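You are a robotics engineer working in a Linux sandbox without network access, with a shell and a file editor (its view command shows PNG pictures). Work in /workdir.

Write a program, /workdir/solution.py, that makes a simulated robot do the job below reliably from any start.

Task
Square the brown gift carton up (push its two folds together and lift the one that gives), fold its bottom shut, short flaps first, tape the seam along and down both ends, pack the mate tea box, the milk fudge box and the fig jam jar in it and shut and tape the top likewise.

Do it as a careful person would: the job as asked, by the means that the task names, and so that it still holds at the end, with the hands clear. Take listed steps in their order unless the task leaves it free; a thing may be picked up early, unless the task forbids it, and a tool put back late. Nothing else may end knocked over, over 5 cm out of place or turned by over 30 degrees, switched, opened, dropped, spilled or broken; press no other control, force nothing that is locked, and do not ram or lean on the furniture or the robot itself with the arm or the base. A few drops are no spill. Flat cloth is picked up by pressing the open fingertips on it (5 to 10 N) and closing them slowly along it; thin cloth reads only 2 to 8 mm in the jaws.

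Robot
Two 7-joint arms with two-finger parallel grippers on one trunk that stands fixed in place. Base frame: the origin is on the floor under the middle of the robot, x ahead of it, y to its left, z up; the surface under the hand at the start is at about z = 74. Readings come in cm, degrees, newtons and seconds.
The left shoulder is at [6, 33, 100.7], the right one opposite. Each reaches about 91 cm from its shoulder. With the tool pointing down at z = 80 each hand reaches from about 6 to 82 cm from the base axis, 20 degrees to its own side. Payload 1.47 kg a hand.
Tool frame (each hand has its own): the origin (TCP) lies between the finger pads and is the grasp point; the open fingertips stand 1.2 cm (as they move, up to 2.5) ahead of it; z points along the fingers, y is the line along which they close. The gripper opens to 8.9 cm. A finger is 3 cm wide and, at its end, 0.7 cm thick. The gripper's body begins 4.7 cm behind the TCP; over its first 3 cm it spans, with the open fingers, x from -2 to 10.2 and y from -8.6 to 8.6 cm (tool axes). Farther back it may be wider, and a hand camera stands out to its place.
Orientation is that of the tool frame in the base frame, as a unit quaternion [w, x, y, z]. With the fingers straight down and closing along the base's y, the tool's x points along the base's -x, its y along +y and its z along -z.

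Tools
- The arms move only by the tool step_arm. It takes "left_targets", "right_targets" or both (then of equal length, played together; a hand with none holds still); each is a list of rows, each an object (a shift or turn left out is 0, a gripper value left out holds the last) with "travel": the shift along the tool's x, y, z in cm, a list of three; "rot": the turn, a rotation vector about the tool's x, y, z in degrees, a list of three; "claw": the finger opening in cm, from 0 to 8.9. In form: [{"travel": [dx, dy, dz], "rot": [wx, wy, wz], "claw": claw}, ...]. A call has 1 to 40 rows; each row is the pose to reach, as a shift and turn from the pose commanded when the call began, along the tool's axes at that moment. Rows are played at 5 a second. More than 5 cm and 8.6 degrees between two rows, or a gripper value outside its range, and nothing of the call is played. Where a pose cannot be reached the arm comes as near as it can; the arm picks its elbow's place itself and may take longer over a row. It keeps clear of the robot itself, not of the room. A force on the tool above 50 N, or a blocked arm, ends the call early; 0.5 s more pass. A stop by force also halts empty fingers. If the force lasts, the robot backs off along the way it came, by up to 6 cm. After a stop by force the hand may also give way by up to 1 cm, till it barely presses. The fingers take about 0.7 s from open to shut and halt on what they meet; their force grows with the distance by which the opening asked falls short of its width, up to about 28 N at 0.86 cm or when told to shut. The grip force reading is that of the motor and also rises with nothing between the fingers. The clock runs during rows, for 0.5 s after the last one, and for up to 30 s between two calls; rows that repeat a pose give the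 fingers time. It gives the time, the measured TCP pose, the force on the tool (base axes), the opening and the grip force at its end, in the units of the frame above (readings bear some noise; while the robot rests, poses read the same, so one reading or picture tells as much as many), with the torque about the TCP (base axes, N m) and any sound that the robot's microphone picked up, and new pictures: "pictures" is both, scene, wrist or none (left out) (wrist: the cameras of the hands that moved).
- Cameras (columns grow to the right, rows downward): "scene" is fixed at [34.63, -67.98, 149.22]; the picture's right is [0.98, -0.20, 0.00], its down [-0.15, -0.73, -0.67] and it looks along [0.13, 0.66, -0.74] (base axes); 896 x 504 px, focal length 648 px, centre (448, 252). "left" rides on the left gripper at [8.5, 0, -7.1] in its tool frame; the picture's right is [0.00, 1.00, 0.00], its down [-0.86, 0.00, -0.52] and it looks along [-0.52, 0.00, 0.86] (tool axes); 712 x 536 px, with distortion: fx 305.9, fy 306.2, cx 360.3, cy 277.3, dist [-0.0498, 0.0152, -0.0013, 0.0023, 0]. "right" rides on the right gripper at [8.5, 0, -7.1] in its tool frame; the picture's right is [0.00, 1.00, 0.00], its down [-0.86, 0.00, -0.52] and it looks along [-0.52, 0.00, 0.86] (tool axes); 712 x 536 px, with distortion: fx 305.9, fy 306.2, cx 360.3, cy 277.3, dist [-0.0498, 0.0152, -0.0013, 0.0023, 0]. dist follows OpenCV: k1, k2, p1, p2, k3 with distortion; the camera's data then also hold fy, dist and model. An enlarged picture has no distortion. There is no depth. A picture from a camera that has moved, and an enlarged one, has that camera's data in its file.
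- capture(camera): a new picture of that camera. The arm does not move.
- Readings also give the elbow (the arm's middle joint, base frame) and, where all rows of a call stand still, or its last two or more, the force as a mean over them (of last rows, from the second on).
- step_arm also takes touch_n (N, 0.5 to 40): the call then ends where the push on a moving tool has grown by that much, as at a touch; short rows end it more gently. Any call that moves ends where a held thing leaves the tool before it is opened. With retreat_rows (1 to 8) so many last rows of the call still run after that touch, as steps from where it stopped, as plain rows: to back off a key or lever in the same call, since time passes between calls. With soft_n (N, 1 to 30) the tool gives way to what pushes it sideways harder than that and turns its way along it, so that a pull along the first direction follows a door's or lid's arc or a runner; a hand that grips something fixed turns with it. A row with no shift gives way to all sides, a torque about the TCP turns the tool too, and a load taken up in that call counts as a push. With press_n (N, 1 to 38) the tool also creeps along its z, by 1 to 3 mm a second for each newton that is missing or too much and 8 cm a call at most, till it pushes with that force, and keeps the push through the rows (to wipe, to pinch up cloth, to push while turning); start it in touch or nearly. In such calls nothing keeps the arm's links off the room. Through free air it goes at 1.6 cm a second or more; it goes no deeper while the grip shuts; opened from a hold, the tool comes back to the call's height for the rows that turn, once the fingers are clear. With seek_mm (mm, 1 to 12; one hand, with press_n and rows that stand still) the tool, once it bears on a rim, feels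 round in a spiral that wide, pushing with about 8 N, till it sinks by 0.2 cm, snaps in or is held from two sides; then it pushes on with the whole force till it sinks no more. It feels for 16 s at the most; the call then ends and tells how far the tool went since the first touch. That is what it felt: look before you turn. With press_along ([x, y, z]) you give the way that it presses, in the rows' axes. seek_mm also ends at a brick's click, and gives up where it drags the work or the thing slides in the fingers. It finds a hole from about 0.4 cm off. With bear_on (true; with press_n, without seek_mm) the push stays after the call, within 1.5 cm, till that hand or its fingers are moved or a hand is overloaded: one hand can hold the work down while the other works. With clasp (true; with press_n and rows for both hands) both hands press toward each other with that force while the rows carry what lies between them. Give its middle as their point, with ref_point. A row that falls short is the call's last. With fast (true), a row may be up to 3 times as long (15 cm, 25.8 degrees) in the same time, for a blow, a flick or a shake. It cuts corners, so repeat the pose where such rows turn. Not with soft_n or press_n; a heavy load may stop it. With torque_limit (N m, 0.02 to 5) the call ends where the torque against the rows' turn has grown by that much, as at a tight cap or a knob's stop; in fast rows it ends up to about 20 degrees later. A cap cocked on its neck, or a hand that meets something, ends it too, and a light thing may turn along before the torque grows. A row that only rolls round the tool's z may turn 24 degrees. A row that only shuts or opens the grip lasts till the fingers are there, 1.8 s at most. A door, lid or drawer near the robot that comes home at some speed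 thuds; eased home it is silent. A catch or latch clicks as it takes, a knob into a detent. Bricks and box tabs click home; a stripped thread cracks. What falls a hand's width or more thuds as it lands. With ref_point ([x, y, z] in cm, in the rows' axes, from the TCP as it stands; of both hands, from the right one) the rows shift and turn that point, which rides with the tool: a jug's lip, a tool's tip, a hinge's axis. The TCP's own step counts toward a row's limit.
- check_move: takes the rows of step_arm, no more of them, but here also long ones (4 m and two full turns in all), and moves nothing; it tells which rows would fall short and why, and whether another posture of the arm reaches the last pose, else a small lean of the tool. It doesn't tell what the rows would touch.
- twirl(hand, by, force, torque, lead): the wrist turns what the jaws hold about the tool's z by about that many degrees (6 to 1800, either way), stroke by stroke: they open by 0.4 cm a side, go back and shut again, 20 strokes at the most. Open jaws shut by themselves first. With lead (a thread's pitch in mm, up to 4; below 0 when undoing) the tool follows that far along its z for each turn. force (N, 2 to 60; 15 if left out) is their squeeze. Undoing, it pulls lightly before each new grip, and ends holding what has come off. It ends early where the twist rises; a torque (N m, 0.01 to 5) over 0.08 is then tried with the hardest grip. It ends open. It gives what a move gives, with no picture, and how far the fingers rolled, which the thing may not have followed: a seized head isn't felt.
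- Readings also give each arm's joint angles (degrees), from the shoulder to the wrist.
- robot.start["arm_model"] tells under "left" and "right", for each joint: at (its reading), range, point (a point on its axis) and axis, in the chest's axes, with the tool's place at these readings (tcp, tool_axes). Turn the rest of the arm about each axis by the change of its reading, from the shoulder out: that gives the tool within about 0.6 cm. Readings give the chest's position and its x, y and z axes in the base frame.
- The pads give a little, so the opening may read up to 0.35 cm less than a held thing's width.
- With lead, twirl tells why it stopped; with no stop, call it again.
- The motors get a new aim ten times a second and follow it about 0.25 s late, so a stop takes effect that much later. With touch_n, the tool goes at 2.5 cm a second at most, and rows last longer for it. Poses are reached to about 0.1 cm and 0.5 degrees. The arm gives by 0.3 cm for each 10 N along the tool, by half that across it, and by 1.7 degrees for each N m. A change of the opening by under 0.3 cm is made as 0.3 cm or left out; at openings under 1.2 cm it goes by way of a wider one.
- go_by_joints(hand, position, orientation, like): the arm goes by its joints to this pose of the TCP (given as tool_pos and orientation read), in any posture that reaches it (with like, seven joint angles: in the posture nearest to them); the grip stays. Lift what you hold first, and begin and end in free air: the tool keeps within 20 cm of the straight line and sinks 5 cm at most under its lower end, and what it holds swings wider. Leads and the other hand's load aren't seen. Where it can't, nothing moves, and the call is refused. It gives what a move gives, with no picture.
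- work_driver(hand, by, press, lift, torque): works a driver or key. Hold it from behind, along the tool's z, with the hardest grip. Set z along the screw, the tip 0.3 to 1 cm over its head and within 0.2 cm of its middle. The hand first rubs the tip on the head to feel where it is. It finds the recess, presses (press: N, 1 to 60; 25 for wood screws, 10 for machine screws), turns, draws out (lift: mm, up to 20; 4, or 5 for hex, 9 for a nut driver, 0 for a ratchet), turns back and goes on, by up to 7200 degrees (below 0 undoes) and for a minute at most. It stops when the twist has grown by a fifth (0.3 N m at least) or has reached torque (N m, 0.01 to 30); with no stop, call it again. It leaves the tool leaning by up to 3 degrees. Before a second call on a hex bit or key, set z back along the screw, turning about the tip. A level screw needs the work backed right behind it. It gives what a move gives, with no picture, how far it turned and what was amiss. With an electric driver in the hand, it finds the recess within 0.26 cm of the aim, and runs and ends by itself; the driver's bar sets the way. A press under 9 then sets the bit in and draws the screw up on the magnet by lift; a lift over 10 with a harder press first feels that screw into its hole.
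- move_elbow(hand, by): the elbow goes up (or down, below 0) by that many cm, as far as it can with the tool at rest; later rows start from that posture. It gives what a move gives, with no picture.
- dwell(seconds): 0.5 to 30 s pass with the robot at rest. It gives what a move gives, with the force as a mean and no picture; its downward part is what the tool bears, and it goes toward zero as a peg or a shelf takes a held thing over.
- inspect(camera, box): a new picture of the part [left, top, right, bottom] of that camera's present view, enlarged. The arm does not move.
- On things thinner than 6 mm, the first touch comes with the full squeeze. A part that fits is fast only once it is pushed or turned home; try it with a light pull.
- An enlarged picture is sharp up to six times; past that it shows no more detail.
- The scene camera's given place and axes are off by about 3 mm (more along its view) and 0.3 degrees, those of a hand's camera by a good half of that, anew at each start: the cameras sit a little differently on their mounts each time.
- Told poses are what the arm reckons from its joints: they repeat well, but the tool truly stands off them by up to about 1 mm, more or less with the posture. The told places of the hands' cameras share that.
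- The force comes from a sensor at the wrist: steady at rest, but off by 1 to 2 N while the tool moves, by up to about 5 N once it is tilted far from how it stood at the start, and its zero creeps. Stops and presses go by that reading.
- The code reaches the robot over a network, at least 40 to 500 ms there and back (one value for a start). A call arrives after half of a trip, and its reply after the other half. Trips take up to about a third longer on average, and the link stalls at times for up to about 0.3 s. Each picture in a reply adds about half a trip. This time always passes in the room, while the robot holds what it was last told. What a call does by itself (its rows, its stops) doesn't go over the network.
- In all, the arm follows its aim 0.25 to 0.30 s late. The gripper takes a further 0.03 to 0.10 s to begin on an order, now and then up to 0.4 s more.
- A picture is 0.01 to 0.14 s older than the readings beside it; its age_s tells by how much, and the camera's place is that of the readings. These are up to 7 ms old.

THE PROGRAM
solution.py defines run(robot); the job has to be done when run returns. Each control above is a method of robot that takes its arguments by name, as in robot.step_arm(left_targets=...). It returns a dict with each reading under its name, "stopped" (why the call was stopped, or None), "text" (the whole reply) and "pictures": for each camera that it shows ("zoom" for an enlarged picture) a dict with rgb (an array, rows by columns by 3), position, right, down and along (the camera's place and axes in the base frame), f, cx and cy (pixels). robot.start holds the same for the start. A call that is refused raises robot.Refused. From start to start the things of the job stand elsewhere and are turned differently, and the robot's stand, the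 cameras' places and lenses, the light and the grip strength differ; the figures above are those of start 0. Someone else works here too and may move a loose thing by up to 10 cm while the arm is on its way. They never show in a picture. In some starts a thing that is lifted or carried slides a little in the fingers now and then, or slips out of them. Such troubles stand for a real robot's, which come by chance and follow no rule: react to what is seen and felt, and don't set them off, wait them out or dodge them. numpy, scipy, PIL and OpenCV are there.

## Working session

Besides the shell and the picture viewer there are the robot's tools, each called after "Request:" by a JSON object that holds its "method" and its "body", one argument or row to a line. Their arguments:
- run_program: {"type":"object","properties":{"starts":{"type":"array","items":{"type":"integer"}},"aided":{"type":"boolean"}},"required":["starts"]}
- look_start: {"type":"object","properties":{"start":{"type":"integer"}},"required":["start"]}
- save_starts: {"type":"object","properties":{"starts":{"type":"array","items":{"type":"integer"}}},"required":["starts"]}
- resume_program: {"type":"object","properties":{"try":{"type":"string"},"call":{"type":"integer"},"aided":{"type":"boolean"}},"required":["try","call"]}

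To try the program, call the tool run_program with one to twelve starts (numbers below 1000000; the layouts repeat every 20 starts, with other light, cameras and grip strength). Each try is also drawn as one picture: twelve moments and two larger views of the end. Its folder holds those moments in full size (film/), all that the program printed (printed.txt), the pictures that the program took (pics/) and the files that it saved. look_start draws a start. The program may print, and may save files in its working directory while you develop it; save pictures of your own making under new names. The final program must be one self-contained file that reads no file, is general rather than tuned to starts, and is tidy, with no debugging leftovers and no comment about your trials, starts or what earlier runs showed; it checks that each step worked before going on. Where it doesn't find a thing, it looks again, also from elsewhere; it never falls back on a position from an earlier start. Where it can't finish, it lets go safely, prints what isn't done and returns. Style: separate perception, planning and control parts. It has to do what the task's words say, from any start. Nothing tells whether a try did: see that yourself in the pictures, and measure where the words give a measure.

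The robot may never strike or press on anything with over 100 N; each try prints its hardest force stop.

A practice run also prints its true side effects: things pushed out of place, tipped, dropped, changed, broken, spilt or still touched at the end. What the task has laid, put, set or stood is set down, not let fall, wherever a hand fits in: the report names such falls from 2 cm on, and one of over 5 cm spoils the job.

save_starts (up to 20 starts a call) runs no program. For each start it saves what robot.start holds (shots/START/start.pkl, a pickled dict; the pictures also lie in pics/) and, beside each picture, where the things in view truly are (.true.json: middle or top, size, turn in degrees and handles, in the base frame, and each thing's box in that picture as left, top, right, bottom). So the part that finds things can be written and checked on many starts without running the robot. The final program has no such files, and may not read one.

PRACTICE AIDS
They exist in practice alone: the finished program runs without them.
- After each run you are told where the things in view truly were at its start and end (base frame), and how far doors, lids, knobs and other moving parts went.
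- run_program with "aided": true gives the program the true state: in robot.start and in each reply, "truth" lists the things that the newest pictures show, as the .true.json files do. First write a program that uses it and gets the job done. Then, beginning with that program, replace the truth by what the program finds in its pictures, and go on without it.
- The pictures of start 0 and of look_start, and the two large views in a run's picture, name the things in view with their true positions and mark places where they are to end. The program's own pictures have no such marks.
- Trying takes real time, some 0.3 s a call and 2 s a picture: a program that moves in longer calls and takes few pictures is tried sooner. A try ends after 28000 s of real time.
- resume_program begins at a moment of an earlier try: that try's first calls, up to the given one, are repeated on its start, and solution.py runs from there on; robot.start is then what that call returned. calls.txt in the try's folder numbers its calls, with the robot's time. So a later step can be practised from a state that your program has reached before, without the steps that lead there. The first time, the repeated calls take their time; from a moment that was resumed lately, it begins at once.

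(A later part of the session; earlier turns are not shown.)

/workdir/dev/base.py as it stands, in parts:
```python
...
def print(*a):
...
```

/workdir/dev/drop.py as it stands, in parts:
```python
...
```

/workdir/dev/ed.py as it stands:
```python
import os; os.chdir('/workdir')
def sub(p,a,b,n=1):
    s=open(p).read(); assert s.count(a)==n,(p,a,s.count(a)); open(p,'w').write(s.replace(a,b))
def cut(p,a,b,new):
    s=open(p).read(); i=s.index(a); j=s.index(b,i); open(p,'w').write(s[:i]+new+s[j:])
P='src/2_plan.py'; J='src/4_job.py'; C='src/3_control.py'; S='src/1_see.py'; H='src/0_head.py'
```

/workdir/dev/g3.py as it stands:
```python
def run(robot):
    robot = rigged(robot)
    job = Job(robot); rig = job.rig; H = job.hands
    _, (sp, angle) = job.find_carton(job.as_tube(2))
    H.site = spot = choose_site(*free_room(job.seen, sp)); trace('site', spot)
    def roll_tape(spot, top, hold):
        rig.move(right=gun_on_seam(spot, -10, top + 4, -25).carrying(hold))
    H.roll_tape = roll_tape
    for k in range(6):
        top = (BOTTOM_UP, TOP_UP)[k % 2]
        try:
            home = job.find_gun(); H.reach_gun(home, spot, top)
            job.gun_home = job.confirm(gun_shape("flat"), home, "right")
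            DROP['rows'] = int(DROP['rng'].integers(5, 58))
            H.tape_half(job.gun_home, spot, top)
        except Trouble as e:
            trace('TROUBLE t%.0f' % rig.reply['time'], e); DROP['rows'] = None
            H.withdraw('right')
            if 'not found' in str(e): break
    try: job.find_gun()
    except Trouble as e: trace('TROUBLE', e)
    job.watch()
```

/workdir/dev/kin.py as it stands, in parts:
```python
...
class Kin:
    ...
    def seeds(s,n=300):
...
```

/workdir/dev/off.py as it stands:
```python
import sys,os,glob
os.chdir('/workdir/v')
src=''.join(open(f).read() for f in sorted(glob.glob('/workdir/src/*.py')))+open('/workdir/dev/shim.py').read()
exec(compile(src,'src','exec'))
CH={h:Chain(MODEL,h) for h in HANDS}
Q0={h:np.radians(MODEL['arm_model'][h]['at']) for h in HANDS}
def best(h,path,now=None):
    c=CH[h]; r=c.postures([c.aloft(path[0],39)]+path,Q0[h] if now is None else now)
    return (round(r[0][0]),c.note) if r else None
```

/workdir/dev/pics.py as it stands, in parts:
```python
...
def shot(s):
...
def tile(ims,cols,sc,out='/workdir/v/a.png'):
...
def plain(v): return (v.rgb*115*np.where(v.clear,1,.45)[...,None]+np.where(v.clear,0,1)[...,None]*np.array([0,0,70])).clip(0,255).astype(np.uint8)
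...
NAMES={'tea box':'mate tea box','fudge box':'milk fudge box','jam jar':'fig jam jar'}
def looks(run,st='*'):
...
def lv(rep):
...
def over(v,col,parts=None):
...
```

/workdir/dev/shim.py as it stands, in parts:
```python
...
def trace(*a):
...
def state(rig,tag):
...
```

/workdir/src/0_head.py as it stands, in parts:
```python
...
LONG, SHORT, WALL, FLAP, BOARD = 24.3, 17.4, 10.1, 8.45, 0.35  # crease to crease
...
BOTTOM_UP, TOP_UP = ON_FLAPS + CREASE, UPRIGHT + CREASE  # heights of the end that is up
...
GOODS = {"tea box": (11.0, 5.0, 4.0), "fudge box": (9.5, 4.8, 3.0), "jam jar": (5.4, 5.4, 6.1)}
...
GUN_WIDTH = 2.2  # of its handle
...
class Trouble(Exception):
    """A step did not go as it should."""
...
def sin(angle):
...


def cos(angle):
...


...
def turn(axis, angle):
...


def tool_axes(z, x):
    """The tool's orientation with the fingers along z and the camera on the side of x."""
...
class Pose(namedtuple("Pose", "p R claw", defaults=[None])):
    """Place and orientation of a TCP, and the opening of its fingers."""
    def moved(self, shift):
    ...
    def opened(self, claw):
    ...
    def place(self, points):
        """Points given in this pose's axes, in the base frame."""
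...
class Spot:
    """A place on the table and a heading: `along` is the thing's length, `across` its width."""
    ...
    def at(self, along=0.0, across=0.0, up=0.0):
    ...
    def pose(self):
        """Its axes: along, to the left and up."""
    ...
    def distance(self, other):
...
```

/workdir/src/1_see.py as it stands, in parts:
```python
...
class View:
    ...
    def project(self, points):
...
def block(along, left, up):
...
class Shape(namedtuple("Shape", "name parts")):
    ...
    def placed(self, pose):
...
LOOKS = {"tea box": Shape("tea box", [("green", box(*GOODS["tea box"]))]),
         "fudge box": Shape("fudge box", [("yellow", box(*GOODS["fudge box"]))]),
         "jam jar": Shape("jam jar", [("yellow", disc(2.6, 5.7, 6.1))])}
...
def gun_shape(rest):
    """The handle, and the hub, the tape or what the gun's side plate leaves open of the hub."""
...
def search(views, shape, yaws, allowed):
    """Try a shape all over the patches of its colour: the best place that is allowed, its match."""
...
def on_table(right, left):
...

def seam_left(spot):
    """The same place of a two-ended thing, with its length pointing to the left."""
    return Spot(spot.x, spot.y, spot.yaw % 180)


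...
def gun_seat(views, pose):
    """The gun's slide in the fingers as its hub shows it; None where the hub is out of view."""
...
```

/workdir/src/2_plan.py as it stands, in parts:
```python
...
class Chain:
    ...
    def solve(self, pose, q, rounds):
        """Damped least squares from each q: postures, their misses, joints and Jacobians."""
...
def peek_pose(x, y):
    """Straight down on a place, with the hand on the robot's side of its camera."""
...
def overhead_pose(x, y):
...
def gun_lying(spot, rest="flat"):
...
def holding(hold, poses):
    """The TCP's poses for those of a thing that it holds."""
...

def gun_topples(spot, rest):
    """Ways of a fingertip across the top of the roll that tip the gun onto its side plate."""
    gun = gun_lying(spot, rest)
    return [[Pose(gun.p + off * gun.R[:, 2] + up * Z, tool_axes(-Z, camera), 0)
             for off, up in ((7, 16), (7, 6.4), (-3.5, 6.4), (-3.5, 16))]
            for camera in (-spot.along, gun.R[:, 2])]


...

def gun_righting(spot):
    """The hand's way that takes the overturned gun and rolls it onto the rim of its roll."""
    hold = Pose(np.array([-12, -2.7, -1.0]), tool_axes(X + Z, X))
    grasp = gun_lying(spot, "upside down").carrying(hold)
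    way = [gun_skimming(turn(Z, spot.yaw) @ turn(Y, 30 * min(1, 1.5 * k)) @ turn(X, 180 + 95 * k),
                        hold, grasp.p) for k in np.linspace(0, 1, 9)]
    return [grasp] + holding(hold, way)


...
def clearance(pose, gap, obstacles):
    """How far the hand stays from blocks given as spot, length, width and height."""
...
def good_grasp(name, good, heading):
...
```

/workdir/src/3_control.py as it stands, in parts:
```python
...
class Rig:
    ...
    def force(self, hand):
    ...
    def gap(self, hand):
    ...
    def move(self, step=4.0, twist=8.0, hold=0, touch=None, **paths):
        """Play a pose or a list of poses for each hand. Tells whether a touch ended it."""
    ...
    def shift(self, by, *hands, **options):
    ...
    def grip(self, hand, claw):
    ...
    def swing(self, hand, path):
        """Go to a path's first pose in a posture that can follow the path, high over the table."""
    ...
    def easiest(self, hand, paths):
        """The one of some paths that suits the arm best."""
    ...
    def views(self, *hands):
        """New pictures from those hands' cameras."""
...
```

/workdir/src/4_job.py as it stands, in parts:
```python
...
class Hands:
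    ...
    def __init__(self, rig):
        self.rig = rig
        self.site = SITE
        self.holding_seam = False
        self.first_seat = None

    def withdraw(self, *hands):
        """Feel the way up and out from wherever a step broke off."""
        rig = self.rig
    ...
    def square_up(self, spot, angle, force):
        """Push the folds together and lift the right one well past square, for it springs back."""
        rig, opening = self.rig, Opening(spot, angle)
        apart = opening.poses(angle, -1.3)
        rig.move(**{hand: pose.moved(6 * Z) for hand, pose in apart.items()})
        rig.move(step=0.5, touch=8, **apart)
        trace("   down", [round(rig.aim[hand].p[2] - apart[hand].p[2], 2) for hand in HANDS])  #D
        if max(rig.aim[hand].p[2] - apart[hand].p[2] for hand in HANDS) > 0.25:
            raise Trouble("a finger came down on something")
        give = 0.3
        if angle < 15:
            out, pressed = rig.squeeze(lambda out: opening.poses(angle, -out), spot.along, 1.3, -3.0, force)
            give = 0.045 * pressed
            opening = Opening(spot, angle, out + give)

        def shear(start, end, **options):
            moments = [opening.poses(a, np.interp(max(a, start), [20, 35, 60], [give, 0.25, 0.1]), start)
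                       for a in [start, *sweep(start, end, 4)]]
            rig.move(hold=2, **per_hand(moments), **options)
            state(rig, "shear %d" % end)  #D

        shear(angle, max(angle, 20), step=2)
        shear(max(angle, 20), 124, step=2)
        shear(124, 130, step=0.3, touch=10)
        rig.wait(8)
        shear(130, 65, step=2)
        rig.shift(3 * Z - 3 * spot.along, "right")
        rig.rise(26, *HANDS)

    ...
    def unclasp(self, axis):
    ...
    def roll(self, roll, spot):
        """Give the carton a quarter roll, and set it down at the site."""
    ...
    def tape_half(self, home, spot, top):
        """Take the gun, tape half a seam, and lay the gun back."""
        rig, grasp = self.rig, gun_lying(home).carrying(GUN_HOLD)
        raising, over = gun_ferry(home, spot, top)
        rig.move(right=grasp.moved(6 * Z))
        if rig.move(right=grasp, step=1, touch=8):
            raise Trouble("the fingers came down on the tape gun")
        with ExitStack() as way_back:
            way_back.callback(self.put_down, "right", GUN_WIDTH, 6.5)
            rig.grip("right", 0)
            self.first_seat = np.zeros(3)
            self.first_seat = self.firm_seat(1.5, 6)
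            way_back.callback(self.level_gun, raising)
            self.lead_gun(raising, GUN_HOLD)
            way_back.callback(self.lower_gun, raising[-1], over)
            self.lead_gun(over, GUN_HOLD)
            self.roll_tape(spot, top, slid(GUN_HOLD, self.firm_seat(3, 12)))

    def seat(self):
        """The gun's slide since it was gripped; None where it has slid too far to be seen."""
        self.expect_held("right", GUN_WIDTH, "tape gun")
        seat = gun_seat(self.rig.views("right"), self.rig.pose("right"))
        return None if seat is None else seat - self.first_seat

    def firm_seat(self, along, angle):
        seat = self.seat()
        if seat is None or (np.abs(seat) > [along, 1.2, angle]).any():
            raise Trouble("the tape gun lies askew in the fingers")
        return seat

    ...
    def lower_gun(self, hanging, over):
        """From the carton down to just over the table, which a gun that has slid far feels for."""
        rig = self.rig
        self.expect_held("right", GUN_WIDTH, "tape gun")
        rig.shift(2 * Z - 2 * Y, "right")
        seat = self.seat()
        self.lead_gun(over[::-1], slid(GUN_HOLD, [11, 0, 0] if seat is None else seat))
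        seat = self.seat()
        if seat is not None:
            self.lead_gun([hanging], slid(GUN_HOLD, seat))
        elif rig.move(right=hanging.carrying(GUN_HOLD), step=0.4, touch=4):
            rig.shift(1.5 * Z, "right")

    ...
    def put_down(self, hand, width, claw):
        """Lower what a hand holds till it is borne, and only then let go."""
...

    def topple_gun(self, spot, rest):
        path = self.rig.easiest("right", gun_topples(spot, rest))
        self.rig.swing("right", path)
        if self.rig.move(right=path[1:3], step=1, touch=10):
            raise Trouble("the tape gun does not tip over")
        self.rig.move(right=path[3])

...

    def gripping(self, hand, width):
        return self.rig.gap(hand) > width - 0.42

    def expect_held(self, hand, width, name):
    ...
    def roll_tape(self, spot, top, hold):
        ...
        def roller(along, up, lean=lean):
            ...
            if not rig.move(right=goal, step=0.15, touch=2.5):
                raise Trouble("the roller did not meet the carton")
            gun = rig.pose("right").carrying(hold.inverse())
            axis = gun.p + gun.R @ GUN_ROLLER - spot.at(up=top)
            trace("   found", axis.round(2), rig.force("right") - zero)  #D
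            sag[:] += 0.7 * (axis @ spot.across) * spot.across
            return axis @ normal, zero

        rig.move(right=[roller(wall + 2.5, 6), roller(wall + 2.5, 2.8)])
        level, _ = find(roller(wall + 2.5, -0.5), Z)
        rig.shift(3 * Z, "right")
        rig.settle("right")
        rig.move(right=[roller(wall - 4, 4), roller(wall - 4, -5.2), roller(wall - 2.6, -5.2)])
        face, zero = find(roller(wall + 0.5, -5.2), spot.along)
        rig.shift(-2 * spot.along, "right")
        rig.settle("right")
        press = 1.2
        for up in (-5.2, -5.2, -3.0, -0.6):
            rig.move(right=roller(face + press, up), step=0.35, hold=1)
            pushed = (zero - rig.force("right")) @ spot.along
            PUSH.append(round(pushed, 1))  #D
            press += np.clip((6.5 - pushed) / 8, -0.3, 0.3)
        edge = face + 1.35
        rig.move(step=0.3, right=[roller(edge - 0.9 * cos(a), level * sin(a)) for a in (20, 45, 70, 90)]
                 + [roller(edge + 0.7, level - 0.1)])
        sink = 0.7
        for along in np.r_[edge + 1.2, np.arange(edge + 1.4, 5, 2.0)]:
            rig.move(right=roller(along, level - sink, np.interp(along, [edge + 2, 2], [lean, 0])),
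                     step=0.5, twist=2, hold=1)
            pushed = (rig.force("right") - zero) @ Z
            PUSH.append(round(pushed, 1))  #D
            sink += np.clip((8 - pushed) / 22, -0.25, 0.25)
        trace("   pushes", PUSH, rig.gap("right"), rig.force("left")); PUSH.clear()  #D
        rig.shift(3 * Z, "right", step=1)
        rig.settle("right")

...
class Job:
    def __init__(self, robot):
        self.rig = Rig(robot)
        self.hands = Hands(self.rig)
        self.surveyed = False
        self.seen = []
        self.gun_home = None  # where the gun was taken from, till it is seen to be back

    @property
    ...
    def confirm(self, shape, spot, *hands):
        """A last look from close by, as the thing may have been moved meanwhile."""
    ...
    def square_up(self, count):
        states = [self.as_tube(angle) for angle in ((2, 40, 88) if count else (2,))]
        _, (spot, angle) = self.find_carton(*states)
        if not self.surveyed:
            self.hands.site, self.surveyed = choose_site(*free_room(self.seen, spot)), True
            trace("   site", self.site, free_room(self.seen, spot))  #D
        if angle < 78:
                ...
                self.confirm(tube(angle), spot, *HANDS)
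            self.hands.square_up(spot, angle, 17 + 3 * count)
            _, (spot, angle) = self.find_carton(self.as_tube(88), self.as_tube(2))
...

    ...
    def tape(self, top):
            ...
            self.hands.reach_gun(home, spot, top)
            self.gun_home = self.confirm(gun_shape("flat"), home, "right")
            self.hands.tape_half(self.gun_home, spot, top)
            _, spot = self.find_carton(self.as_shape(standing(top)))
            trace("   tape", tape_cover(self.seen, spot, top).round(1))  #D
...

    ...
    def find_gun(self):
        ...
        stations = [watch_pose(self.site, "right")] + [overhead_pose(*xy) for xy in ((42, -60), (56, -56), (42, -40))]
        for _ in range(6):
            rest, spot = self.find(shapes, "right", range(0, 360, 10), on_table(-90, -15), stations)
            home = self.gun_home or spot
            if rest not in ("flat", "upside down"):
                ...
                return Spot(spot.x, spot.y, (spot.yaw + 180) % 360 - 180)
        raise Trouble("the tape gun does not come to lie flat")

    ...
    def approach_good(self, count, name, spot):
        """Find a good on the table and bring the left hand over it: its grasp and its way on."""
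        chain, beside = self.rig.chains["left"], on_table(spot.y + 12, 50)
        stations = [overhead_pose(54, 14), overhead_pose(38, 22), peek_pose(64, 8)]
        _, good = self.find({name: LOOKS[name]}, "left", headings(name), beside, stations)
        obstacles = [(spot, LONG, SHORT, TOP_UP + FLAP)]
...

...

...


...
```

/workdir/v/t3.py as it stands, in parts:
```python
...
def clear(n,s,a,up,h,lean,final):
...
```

```bash
cd /workdir; python3 - <<'E'
exec(open('/workdir/dev/pics.py').read())
L=looks(43,29); ims=[]
for k in (61,65,67):
    v=lv(L[k]); u,w=v.project(np.array([25.3,14.4,80])).astype(int)
    im=plain(v); o=over(v,'yellow',LOOKS['jam jar'].placed(Spot(25.3,14.4,0).pose()))
    ims+= [cv2.resize(i[max(w-50,0):w+50,max(u-50,0):u+50],(300,300)) for i in (im,o)]
    print(v.hsv[w-6:w+7:4,u-6:u+7:4].reshape(-1,3).mean(0), v.position)
tile(ims,6,0.8)
E
```

```text
[56.18  0.17  2.14] [ 23.93  22.05 120.06]
[54.8   0.28  2.44] [ 24.01  22.05 120.06]
[37.38  0.63  1.78] [33.91  9.6  90.26]
```

View /workdir/v/a.png

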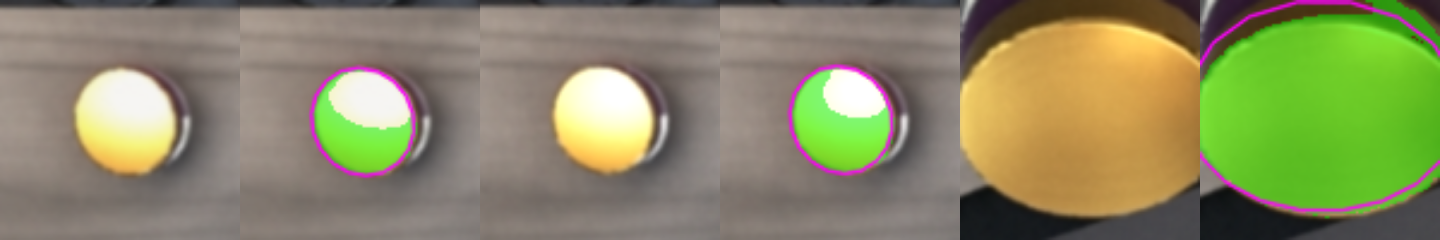

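```bash
cd /workdir; cat > dev/mc.py <<'E'
exec(open('/workdir/dev/pics.py').read())
import re
sites={}
for d in sorted(glob.glob('/workdir/runs/04[13]_start*')):
    m=re.search(r'site \(([-\d.]+) ([-\d.]+) ([-\d.]+)\) \(([-\d.]+), ([-\d.]+)',open(d+'/log.txt').read())
    if m: sites[int(d.split('start')[1])%20]=[float(x) for x in m.groups()]
LAY={}
for s in range(20):
    d,T=shot(s)
    G={n:Spot(*T[k]['centre'][:2],T[k]['yaw']) for n,k in NAMES.items() if k in T}
    LAY[s]=G
    if __name__=='__main__' and len(sys.argv)<2:
        g=[t for k,t in T.items() if 'gun' in k]; l=[t for k,t in T.items() if 'leaf' in k]
        print(s,sites.get(s),*['(%.0f %.0f %.0f)'%(p.x,p.y,p.yaw) for p in G.values()],'gun',g and np.round(g[0]['centre'][:2]),'leaf',l and (np.round(l[0]['centre'][:2]),round(l[0]['yaw'])))
E
python3 dev/mc.py; grep -h "close \(tea\|fudge\|jam\)" -B1 runs/04[13]_*/log.txt | grep -v "^--" | awk '{print}' | python3 -c "
import sys,re
L=[l for l in sys.stdin]
for a,b in zip(L,L[1:]):
    if 'close' in b and 'close' not in a:
        p=re.search(r'\(([-\d.]+) ([-\d.]+)',a);q=re.search(r'\(([-\d.]+) ([-\d.]+)',b)
        if p and q and abs(float(p[1])-float(q[1]))+abs(float(p[2])-float(q[2]))>0.9: print(a.strip()[:70],'|',b.strip()[:90])
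"; grep -B3 -A8 "came down on the fudge" runs/04[13]_*/log.txt | grep "fudge box" | grep -v "inside\|==" | cut -c1-150
```

```text
0 [46.0, -15.0, 90.0, 23.5, 72.0] (42 17 -154) (54 28 64) (41 29 -80) gun [] leaf []
1 [49.5, -19.25, 90.0, 39.0, 66.0] (60 11 132) (47 14 -18) (70 -3 -109) gun [] leaf []
2 [46.0, -21.0, 90.0, 19.0, 68.0] (42 16 -124) (54 20 -122) (54 3 -73) gun [] leaf []
3 [46.0, -21.0, 90.0, 19.0, 64.0] (35 9 20) (56 12 -72) (46 12 8) gun [] leaf []
4 [46.0, -21.0, 90.0, 24.0, 64.0] (32 7 96) (62 5 -92) (55 21 -141) gun [ 48. -59.] leaf (array([ 76., -24.]), -76)
5 [46.0, -21.0, 90.0, 29.0, 78.0] (50 16 128) (64 8 -148) (34 8 157) gun [] leaf []
6 [46.0, -18.25, 90.0, 34.0, 80.0] (60 11 -65) (60 27 -85) (51 22 -102) gun [] leaf []
7 [46.0, -15.0, 90.0, 34.0, 76.0] (72 17 -176) (72 8 5) (61 7 -173) gun [] leaf []
8 [46.0, -21.0, 90.0, 29.5, 74.5] (51 11 18) (66 3 150) (33 7 49) gun [] leaf []
9 [42.0, -16.5, 90.0, 19.0, 59.5] (46 14 -87) (64 12 152) (25 14 69) gun [ 43. -54.] leaf (array([ 70., -19.]), -82)
10 [40.5, -17.0, 90.0, 19.0, 58.0] (37 13 146) (51 15 85) (25 9 -97) gun [] leaf (array([ 66., -17.]), -84)
11 [46.0, -17.5, 90.0, 29.0, 72.0] (43 27 136) (53 12 7) (39 14 -42) gun [] leaf (array([78., -5.]), -74)
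12 [46.0, -21.0, 90.0, 34.5, 81.0] (52 8 -151) (68 9 106) (45 19 -174) gun [] leaf []
13 [45.5, -16.75, 90.0, 19.0, 63.0] (50 14 -119) (42 28 -17) (29 10 44) gun [] leaf []
14 [46.0, -15.0, 90.0, 29.0, 69.5] (52 26 174) (72 14 -52) (42 14 -138) gun [] leaf []
15 [46.0, -18.25, 90.0, 29.5, 77.0] (55 11 107) (68 13 9) (35 19 154) gun [] leaf []
16 [46.0, -20.25, 90.0, 19.0, 64.5] (34 19 -176) (49 14 172) (39 6 6) gun [] leaf []
17 [46.0, -17.25, 90.0, 24.0, 70.0] (35 16 104) (61 16 8) (49 7 -147) gun [] leaf []
18 [46.0, -20.75, 90.0, 19.0, 64.0] (42 12 -98) (53 16 145) (28 15 78) gun [] leaf []
19 [46.0, -15.0, 90.0, 19.5, 66.0] (33 19 -116) (56 28 120) (35 30 148) gun [] leaf (array([73., -9.]), -88)
#57 tea box tea box (60.07 10.99 116.0)  [0.76] err -0.43 0.09 -0.0 ti | #58 close tea box (60.63 10.61 114.9)  [0.74] err 0.13 -0.29 -1.1 tilt 0 z76.0
#79 jam jar jam jar (50.33 22.31 3.6)  [0.89] err -0.27 0.31 -75.4 til | #80 close jam jar (51.00 22.03 15.1)  [0.51] err 0.40 0.03 -63.9 tilt 0 z77.0
#89 jam jar jam jar (50.39 22.13 -0.2)  [0.89] err -0.31 0.23 -79.2 ti | #90 close jam jar (51.03 21.74 13.7)  [0.73] err 0.33 -0.16 -65.3 tilt 0 z77.0
#56 fudge box fudge box (56.25 27.78 119.8)  [0.86] err 0.45 0.18 -0.2 | #57 close fudge box (55.56 27.54 120.0)  [0.85] err -0.24 -0.06 0.0 tilt 0 z75.5
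runs/041_start2/log.txt-   #59 fudge box fudge box (53.99 20.14 57.5)  [0.87] err 0.39 0.24 -0.5 tilt 0 z75.5
runs/041_start2/log.txt-   #60 close fudge box (53.78 19.72 57.8)  [0.89] err 0.18 -0.18 -0.2 tilt 0 z75.5
runs/041_start2/log.txt:TROUBLE the fingers came down on the fudge box t962 call 516 L F[ 0.  -0.3  1.6] g7.36 R F[ 0.5  0.8 -0.6] g8.88 RW88 BW92 LW8
runs/041_start2/log.txt-   #63 fudge box fudge box (54.36 25.88 58.3)  [0.87] err 0.36 0.38 0.3 tilt 0 z75.5
runs/041_start2/log.txt-   #64 close fudge box (54.19 25.34 58.0)  [0.88] err 0.19 -0.16 0.0 tilt 0 z75.5
```

```bash
cd /workdir; cat > dev/mc2.py <<'E'
import sys; sys.argv.append('q')
exec(open('/workdir/dev/mc.py').read())
def corners(n,p): 
    l,w,h=GOODS[n]; return p.pose().place(block(np.linspace(-l/2,l/2,5),np.linspace(-w/2,w/2,3),(0,)))
def gapto(n,p,ob):
    sp,l,w,h=ob; o=corners(n,p)-sp.at(); return np.max([abs(o@sp.along)-l/2,abs(o@sp.across)-w/2],0).min()
res=[]
for s in range(20):
    site=Spot(*sites[s][:3]); G=LAY[s]
    for i,n in enumerate(GOODS):
        obs=[(site,LONG,SHORT,TOP_UP+FLAP)]+[(G[o],*GOODS[o]) for o in list(GOODS)[i+1:]]
        for r in (0,6,9.5):
            for a in range(0,360,30) if r else (0,):
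                p=Spot(G[n].x+r*cos(a),G[n].y+r*sin(a),G[n].yaw)
                if p.x<sites[s][3]+3 or min(gapto(n,p,o) for o in obs)<1: continue
                hs=range(0,360,30) if n=='jam jar' else (p.yaw,p.yaw+180)
                c=[];reach=[]
                for h in hs:
                    g=good_grasp(n,p,h); w=g.p-24.7*g.R[:,2]
                    q,miss,_,_=CH['left'].solve(g.moved(8*Z),CH['left'].seeds[:12],30)
                    if miss.min()<0.2: c.append((clearance(g,GOODS[n][1]+2.6,obs[:1]),clearance(g,GOODS[n][1]+2.6,obs[1:])))
                b=max(c,key=min) if c else (9,9)
                res.append((s,i,r,not c,b[0],b[1],p.x,p.y))
res=np.array(res)
for r in (0,6,9.5):
    R=res[res[:,2]==r]; print(r,len(R),'unreach %.3f carton %.3f others %.3f'%(R[:,3].mean(),(R[:,4]<0.1).mean(),(R[:,5]<0).mean()))
print(res[res[:,3]>0][:,6:].round().tolist()[:30]); print(res[(res[:,2]==0)][:,4:6].min(0))
E
time python3 dev/mc2.py
```

```text
0 60 unreach 0.000 carton 0.000 others 0.000
6 630 unreach 0.011 carton 0.000 others 0.014
9.5 580 unreach 0.031 carton 0.003 others 0.012
[[76.0, -3.0], [73.0, -9.0], [75.0, -6.0], [80.0, -3.0], [78.0, 1.0], [70.0, -13.0], [75.0, -12.0], [78.0, -8.0], [78.0, 17.0], [81.0, 17.0], [80.0, 21.0], [78.0, 8.0], [75.0, 3.0], [78.0, 5.0], [82.0, 8.0], [81.0, 13.0], [77.0, -0.0], [81.0, 3.0], [74.0, -2.0], [77.0, 9.0], [76.0, 4.0], [82.0, 14.0], [80.0, 19.0], [77.0, 6.0], [80.0, 10.0]]
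[3.   0.69]
real	1m49.312s
user	1m47.461s
sys	0m0.100s
```

```bash
cd /workdir; grep -h pushes runs/04[13]_*/log.txt | python3 -c "
import sys,re,numpy as np
A=[]
for l in sys.stdin:
    p=eval(re.search(r'pushes (\[.*?\])',l)[1]); A.append(p[:13]+[np.nan]*(13-len(p[:13])))
    if max(p)>13.5 or min(p)<3.8: print(l.strip())
A=np.array(A); print(len(A)); np.set_printoptions(precision=1,suppress=True)
for q in (3,50,97): print(np.nanpercentile(A,q,axis=0))
"; grep -h "seat" runs/043_*/log.txt | python3 -c "
import sys,re,numpy as np
A=np.array([[float(x) for x in re.findall(r'-?\d+\.\d*',l)] for l in sys.stdin]); print(len(A)); print(A[(abs(A[:,2])>7)|(abs(A[:,0])>1.5)|(A[:,4]<0.75)])"
```

```text
pushes [6.2, 6.5, 5.8, 5.7, 17.6, 15.7, 21.2, -0.4, -0.6, 2.0, 0.5, 0.3, 9.2] 2.2 [ 1.5  5.6 10.4]
pushes [13.2, 11.4, 3.9, 4.8, 0.6, 0.5, 0.3, -0.6, -0.3, -0.9, 0.1, 2.1, 3.6, 4.9] 5.53 [ 2.8  6.2 10.4]
74
[5.8 6.  5.1 5.6 7.1 7.2 7.3 7.6 7.9 7.8 8.  8.  7.3]
[6.7 6.5 5.9 6.2 8.6 8.3 8.6 8.8 9.  9.1 9.4 9.3 8.6]
[ 7.7  7.2  6.6  6.7 10.9  9.7  9.5  9.8 10.1 10.6 10.6 10.2  9.9]
230
[[  0.8   -0.6  -23.3    0.     0.83]
 [  0.8   -0.8  -24.5    0.     0.8 ]
 [  0.7   -0.6  -23.5    0.     0.8 ]]
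```

```bash
cd /workdir; cp -r src dev/src_043; python3 - <<'E'
exec(open('/workdir/dev/ed.py').read())
# A squaring
sub(J,'''        shear(angle, max(angle, 20), step=2)
        shear(max(angle, 20), 124, step=2)
''','''        risen = max(angle, 30)
        shear(angle, risen, step=2)
        if (rig.force("left") - rig.force("right")) @ spot.along / 2 > force:
            shear(risen, angle, step=2)
            self.unclasp(spot.along)
            raise Trouble("it rises without opening")
        shear(risen, 124, step=2)
''')
sub(J,'''            state(rig, "shear %d" % end)  #D
''','''            trace("   shear %d" % end, rig.force("left"), rig.force("right"))  #D
''')
sub(J,"17 + 3 * count","22 + 3 * count")
# B seat
sub(J,'''        self.expect_held("right", GUN_WIDTH, "tape gun")
        seat = gun_seat(self.rig.views("right"), self.rig.pose("right"))
        return''','''        if not self.gripping("right", GUN_WIDTH):
            raise Trouble("the tape gun has slipped from the hand")
        seat = gun_seat(self.rig.views("right"), self.rig.pose("right"))
        return''')
sub(J,'''        self.expect_held("right", GUN_WIDTH, "tape gun")
        rig.shift(2 * Z - 2 * Y, "right")
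''','''        rig.shift(2 * Z - 2 * Y, "right")
''')
sub(J,'''        seat = self.seat()
        if seat is None or (np.abs(seat)''','''        seat = self.seat()
        if seat is None or self.rig.gap("right") > GUN_WIDTH + 0.7 or (np.abs(seat)''')
# C roll_tape
sub(J,'''        rig.move(right=[roller(wall + 2.5, 6), roller(wall + 2.5, 2.8)])
''','''        def run(path, normal, step):
            """Roll on; tells how hard the roller then presses."""
            caught = rig.move(right=path, step=step, twist=2, hold=1, touch=15)
            pushed = (rig.force("right") - zero) @ normal
            PUSH.append(round(pushed, 1))  #D
            if caught or pushed > 15 or abs(rig.gap("right") - GUN_WIDTH) > 0.5:
                trace("   pushes", PUSH, caught, rig.gap("right"), rig.force("right")); PUSH.clear()  #D
                raise Trouble("the roller does not run freely")
            return pushed

        rig.move(right=[roller(wall + 2.5, 6), roller(wall + 2.5, 2.8)])
''')
cut(J,'''            rig.move(right=roller(face + press, up), step=0.35, hold=1)''','''        trace("   pushes", PUSH, rig.gap("right"), rig.force("left"))''','''            pushed = run(roller(face + press, up), -spot.along, 0.35)
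            press += np.clip((6.5 - pushed) / 8, -0.3, 0.3)
        edge, sink = face + 1.35, 0.7
        run([roller(edge - 0.9 * cos(a), level * sin(a)) for a in (20, 45, 70, 90)]
            + [roller(edge + 0.7, level - 0.1)], Z, 0.3)
        for along in np.r_[edge + 1.2, np.arange(edge + 1.4, 5, 2.0)]:
            pushed = run(roller(along, level - sink, np.interp(along, [edge + 2, 2], [lean, 0])), Z, 0.5)
            sink += np.clip((8 - pushed) / 22, -0.25, 0.25)
''')
# gun home
sub(J,'''        self.first_seat = None

''','''        self.first_seat = None
        self.gun_home = None  # where the gun was taken from, till it is seen to be back

''')
sub(J,'''        self.seen = []
        self.gun_home = None  # where the gun was taken from, till it is seen to be back
''','''        self.seen = []
''')
sub(J,'''            self.first_seat = self.firm_seat(1.5, 6)
''','''            self.first_seat, self.gun_home = self.firm_seat(1.5, 6), home
''')
sub(J,'''            self.gun_home = self.confirm(gun_shape("flat"), home, "right")
            self.hands.tape_half(self.gun_home, spot, top)
''','''            self.hands.tape_half(self.confirm(gun_shape("flat"), home, "right"), spot, top)
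''')
cut(J,'''            home = self.gun_home or spot''','''        raise Trouble("the tape gun does not come''','''            goal = gun_bench(self.site) if rest == "upside down" else hands.gun_home or spot
            if rest not in ("flat", "upside down"):
                hands.topple_gun(spot, rest)
            elif spot.distance(goal) > 3 or abs((spot.yaw - goal.yaw + 180) % 360 - 180) > 15:
                hands.relay_gun(gun_shifts(spot, rest, goal, gun_bench(self.site)))
            elif rest != "flat":
                hands.relay_gun([gun_righting(spot)])
            else:
                hands.gun_home = None
                return Spot(spot.x, spot.y, (spot.yaw + 180) % 360 - 180)
''')
sub(J,"        for _ in range(6):\n            rest, spot","        for _ in range(8):\n            rest, spot")
cut(J,'''    def topple_gun(self''','''    def gripping(self''','''    def choose(self, paths, gap):
        """Of the right hand's paths that begin clear of the carton, the one that suits the arm best."""
        carton = [(self.site, LONG + 2, SHORT + 2, BOTTOM_UP)]
        return self.rig.easiest("right", [path for path in paths if clearance(path[0], gap, carton) > 0] or paths)

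    def topple_gun(self, spot, rest):
        path = self.choose(gun_topples(spot, rest), 0)
        self.rig.swing("right", [path[0].moved(10 * Z)] + path)
        if self.rig.move(right=path, step=1, touch=10):
            raise Trouble("the tape gun does not tip over")
        self.rig.shift(10 * Z, "right")

    def relay_gun(self, paths):
        """Grip the gun at a path's first pose, lead it along, and set it down at the last."""
        rig, path = self.rig, self.choose(paths, 6.2)
        rig.swing("right", [path[0].moved(12 * Z).opened(6.2)] + path + [path[-1].moved(8 * Z)])
        if rig.move(right=path[0], step=1, touch=8):
            raise Trouble("the fingers came down on the tape gun")
        try:
            rig.grip("right", 0)
            self.expect_held("right", GUN_WIDTH, "tape gun")
            rig.move(right=path[1:-1] + [path[-1].moved(Z)], step=2.5, twist=6, hold=1)
        finally:
            self.put_down("right", GUN_WIDTH, 6.2)

''')
cut(P,'''def gun_topples(''','''def gun_righting(''','''def gun_bench(site):
    """A free place in easy reach, where the gun is turned round or over."""
    return Spot(max(site.x, 44), site.y - 35, 10)


def gun_topples(spot, rest):
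    """Ways of a fingertip that tip the gun onto its side plate, rising with the top of its roll."""
    gun = gun_lying(spot, rest)
    return [[Pose(gun.p + off * gun.R[:, 2] + up * Z, tool_axes(-Z, turn(Z, camera) @ spot.along), 0)
             for off, up in ((6.5, 6.2), (3.6, 6.2), (0.8, 7.5), (-3.5, 7.9))] for camera in (90, 180, 270)]


def gun_shifts(spot, rest, goal, bench):
    """Ways of the hand that take the lying gun from above, turn it clear of the carton and lay it down."""
    by = (goal.yaw - spot.yaw + 180) % 360 - 180
    turning = [Spot(bench.x - 2, bench.y, spot.yaw + by * k) for k in (0, 0.5, 1) if abs(by) > 25]
    along, left, up = (-8.7, -2.7, 3.5) if rest == "flat" else (-12, 2.7, 3.0)
    holds = [Pose(np.array([along, left, up]), tool_axes(X * sin(lean) - Z * cos(lean), camera))
             for camera, lean in ((X, 0), (-X, 0), (X, 40), (-X, -30))]
    places = [place.pose().moved(Z) for place in [spot, *turning, goal]]
    return [holding(hold, [spot.pose(), *places, goal.pose()]) for hold in holds]


''')
# F goods
sub(J,'''        chain, beside = self.rig.chains["left"], on_table(spot.y + 12, 50)
        stations = [overhead_pose(54, 14), overhead_pose(38, 22), peek_pose(64, 8)]
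''','''        chain, beside = self.rig.chains["left"], beside_carton(spot)
        stations = [overhead_pose(54, 14), overhead_pose(38, 22), peek_pose(64, 8), peek_pose(42, 8),
                    peek_pose(self.site.x + 12, self.site.y), overhead_pose(42, self.site.y)]
''')
sub(S,'''def seam_left(spot):''','''def beside_carton(carton):
    def allowed(spot):
        offset = spot.at() - carton.at()
        inside = abs(offset @ carton.along) < LONG / 2 + 1 and abs(offset @ carton.across) < SHORT / 2 + 1
        return on_table(carton.y - 22, 50)(spot) and not inside
    return allowed


def seam_left(spot):''')
sub('dev/g3.py','''            job.gun_home = job.confirm(gun_shape("flat"), home, "right")
''','''            home = job.confirm(gun_shape("flat"), home, "right")
''')
sub('dev/g3.py','H.tape_half(job.gun_home,','H.tape_half(home,')
E
python3 - <<'E'
exec(open('/workdir/dev/off.py').read())
for site in (Spot(40.5,-17,90),Spot(46,-21,90),Spot(49.5,-19,90)):
    for p in (peek_pose(42,8),peek_pose(site.x+12,site.y),overhead_pose(42,site.y)): print(site,p.p.round(),best('left',[p]))
site=Spot(46,-18,90); b=gun_bench(site)
for sp,rest in ((Spot(63.8,-67.4,82),'flat'),(Spot(33.7,-53.9,92),'upside down'),(Spot(53,-63.6,202),'upside down'),(Spot(60,-70,300),'flat'),(Spot(66,-62,170),'flat')):
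    print(sp,[ (best('right',p) or [None])[0] for p in gun_shifts(sp,rest,Spot(52,-52,10),b)])
print(best('right',gun_righting(b)))
E
```

```text
(40.50 -17.00 90.0) [ 38.   7. 104.] (-4, '[ 0.  0. -1.  0.  0. -0. -2.  0.] dip0 [ 48. -30.  -0. 127. -19.  63.  55.] [ 47. -30.  -0. 141. -22.  49.  60.]')
(40.50 -17.00 90.0) [ 48. -18. 104.] (-6, '[ 0.  0. -2.  0.  0. -0. -2.  0.] dip0 [ 55.  -5.   1. 103. -22.  64.  64.] [ 56.  22.   1.  84. -24.  58.  68.]')
(40.50 -17.00 90.0) [ 35. -17. 112.] (-18, '[  0.   0.  -3. -12.   0.  -0.  -1.   0.] dip0 [  55.   -4.    1.   94.    8.   95. -123.] [  55.   33.    1.   46.    8.  106. -122.]')
(46.00 -21.00 90.0) [ 38.   7. 104.] (-4, '[ 0.  0. -1.  0.  0. -0. -2.  0.] dip0 [ 48. -30.  -0. 127. -19.  63.  55.] [ 47. -30.  -0. 141. -22.  49.  60.]')
(46.00 -21.00 90.0) [ 54. -22. 104.] (-13, '[ 0.  0. -4. -5.  0. -0. -2.  0.] dip0 [ 55.  -5.  -1. 103. -22.  63.  62.] [ 55.  38.  -1.  59. -20.  65.  62.]')
(46.00 -21.00 90.0) [ 35. -21. 112.] None
(49.50 -19.00 90.0) [ 38.   7. 104.] (-4, '[ 0.  0. -1.  0.  0. -0. -2.  0.] dip0 [ 48. -30.  -0. 127. -19.  63.  55.] [ 47. -30.  -0. 141. -22.  49.  60.]')
(49.50 -19.00 90.0) [ 57. -20. 104.] (-15, '[ 0.  0. -4. -6.  0. -0. -2.  0.] dip0 [ 51.  -5.  -0. 104. -20.  62.  58.] [ 51.  40.  -0.  56. -20.  64.  58.]')
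(49.50 -19.00 90.0) [ 35. -19. 112.] (-39, '[ -6.   0.  -5. -25.   0.  -0.  -1.   0.] dip0 [  55.   -4.    2.   94.    8.   95. -123.] [  56.   46.    3.   23.    6.  116. -119.]')
(63.80 -67.40 82.0) [None, None, None, -26]
(33.70 -53.90 92.0) [-24, -26, -49, -43]
(53.00 -63.60 202.0) [-28, -70, None, -53]
(60.00 -70.00 300.0) [-19, -75, -66, -66]
(66.00 -62.00 170.0) [None, None, None, -34]
(-41, '[-22.   0.  -2.   0.   0.  -0. -13.   0.] dip0 [-48. -43. -10. 141.  42.  65. -80.] [-39.  20. -32. 130.  55. 100. -44.]')
```

```bash
cd /workdir; python3 - <<'E'
exec(open('/workdir/dev/ed.py').read())
sub(J,'''peek_pose(42, 8),
                    peek_pose(self.site.x + 12, self.site.y), overhead_pose(42, self.site.y)]''','''peek_pose(42, 8),
                    peek_pose(self.site.x + 12, self.site.y)]''')
sub(P,"(-12, 2.7, 3.0)","(-12, 2.7, 3.3)")
sub('dev/g3.py',"integers(5, 58)","integers(38, 62)")
E
(cat src/*.py dev/shim.py dev/drop.py dev/g3.py; echo TMAX=900) > solution.py; python3 -m py_compile solution.py
```

```text
(no output)
```

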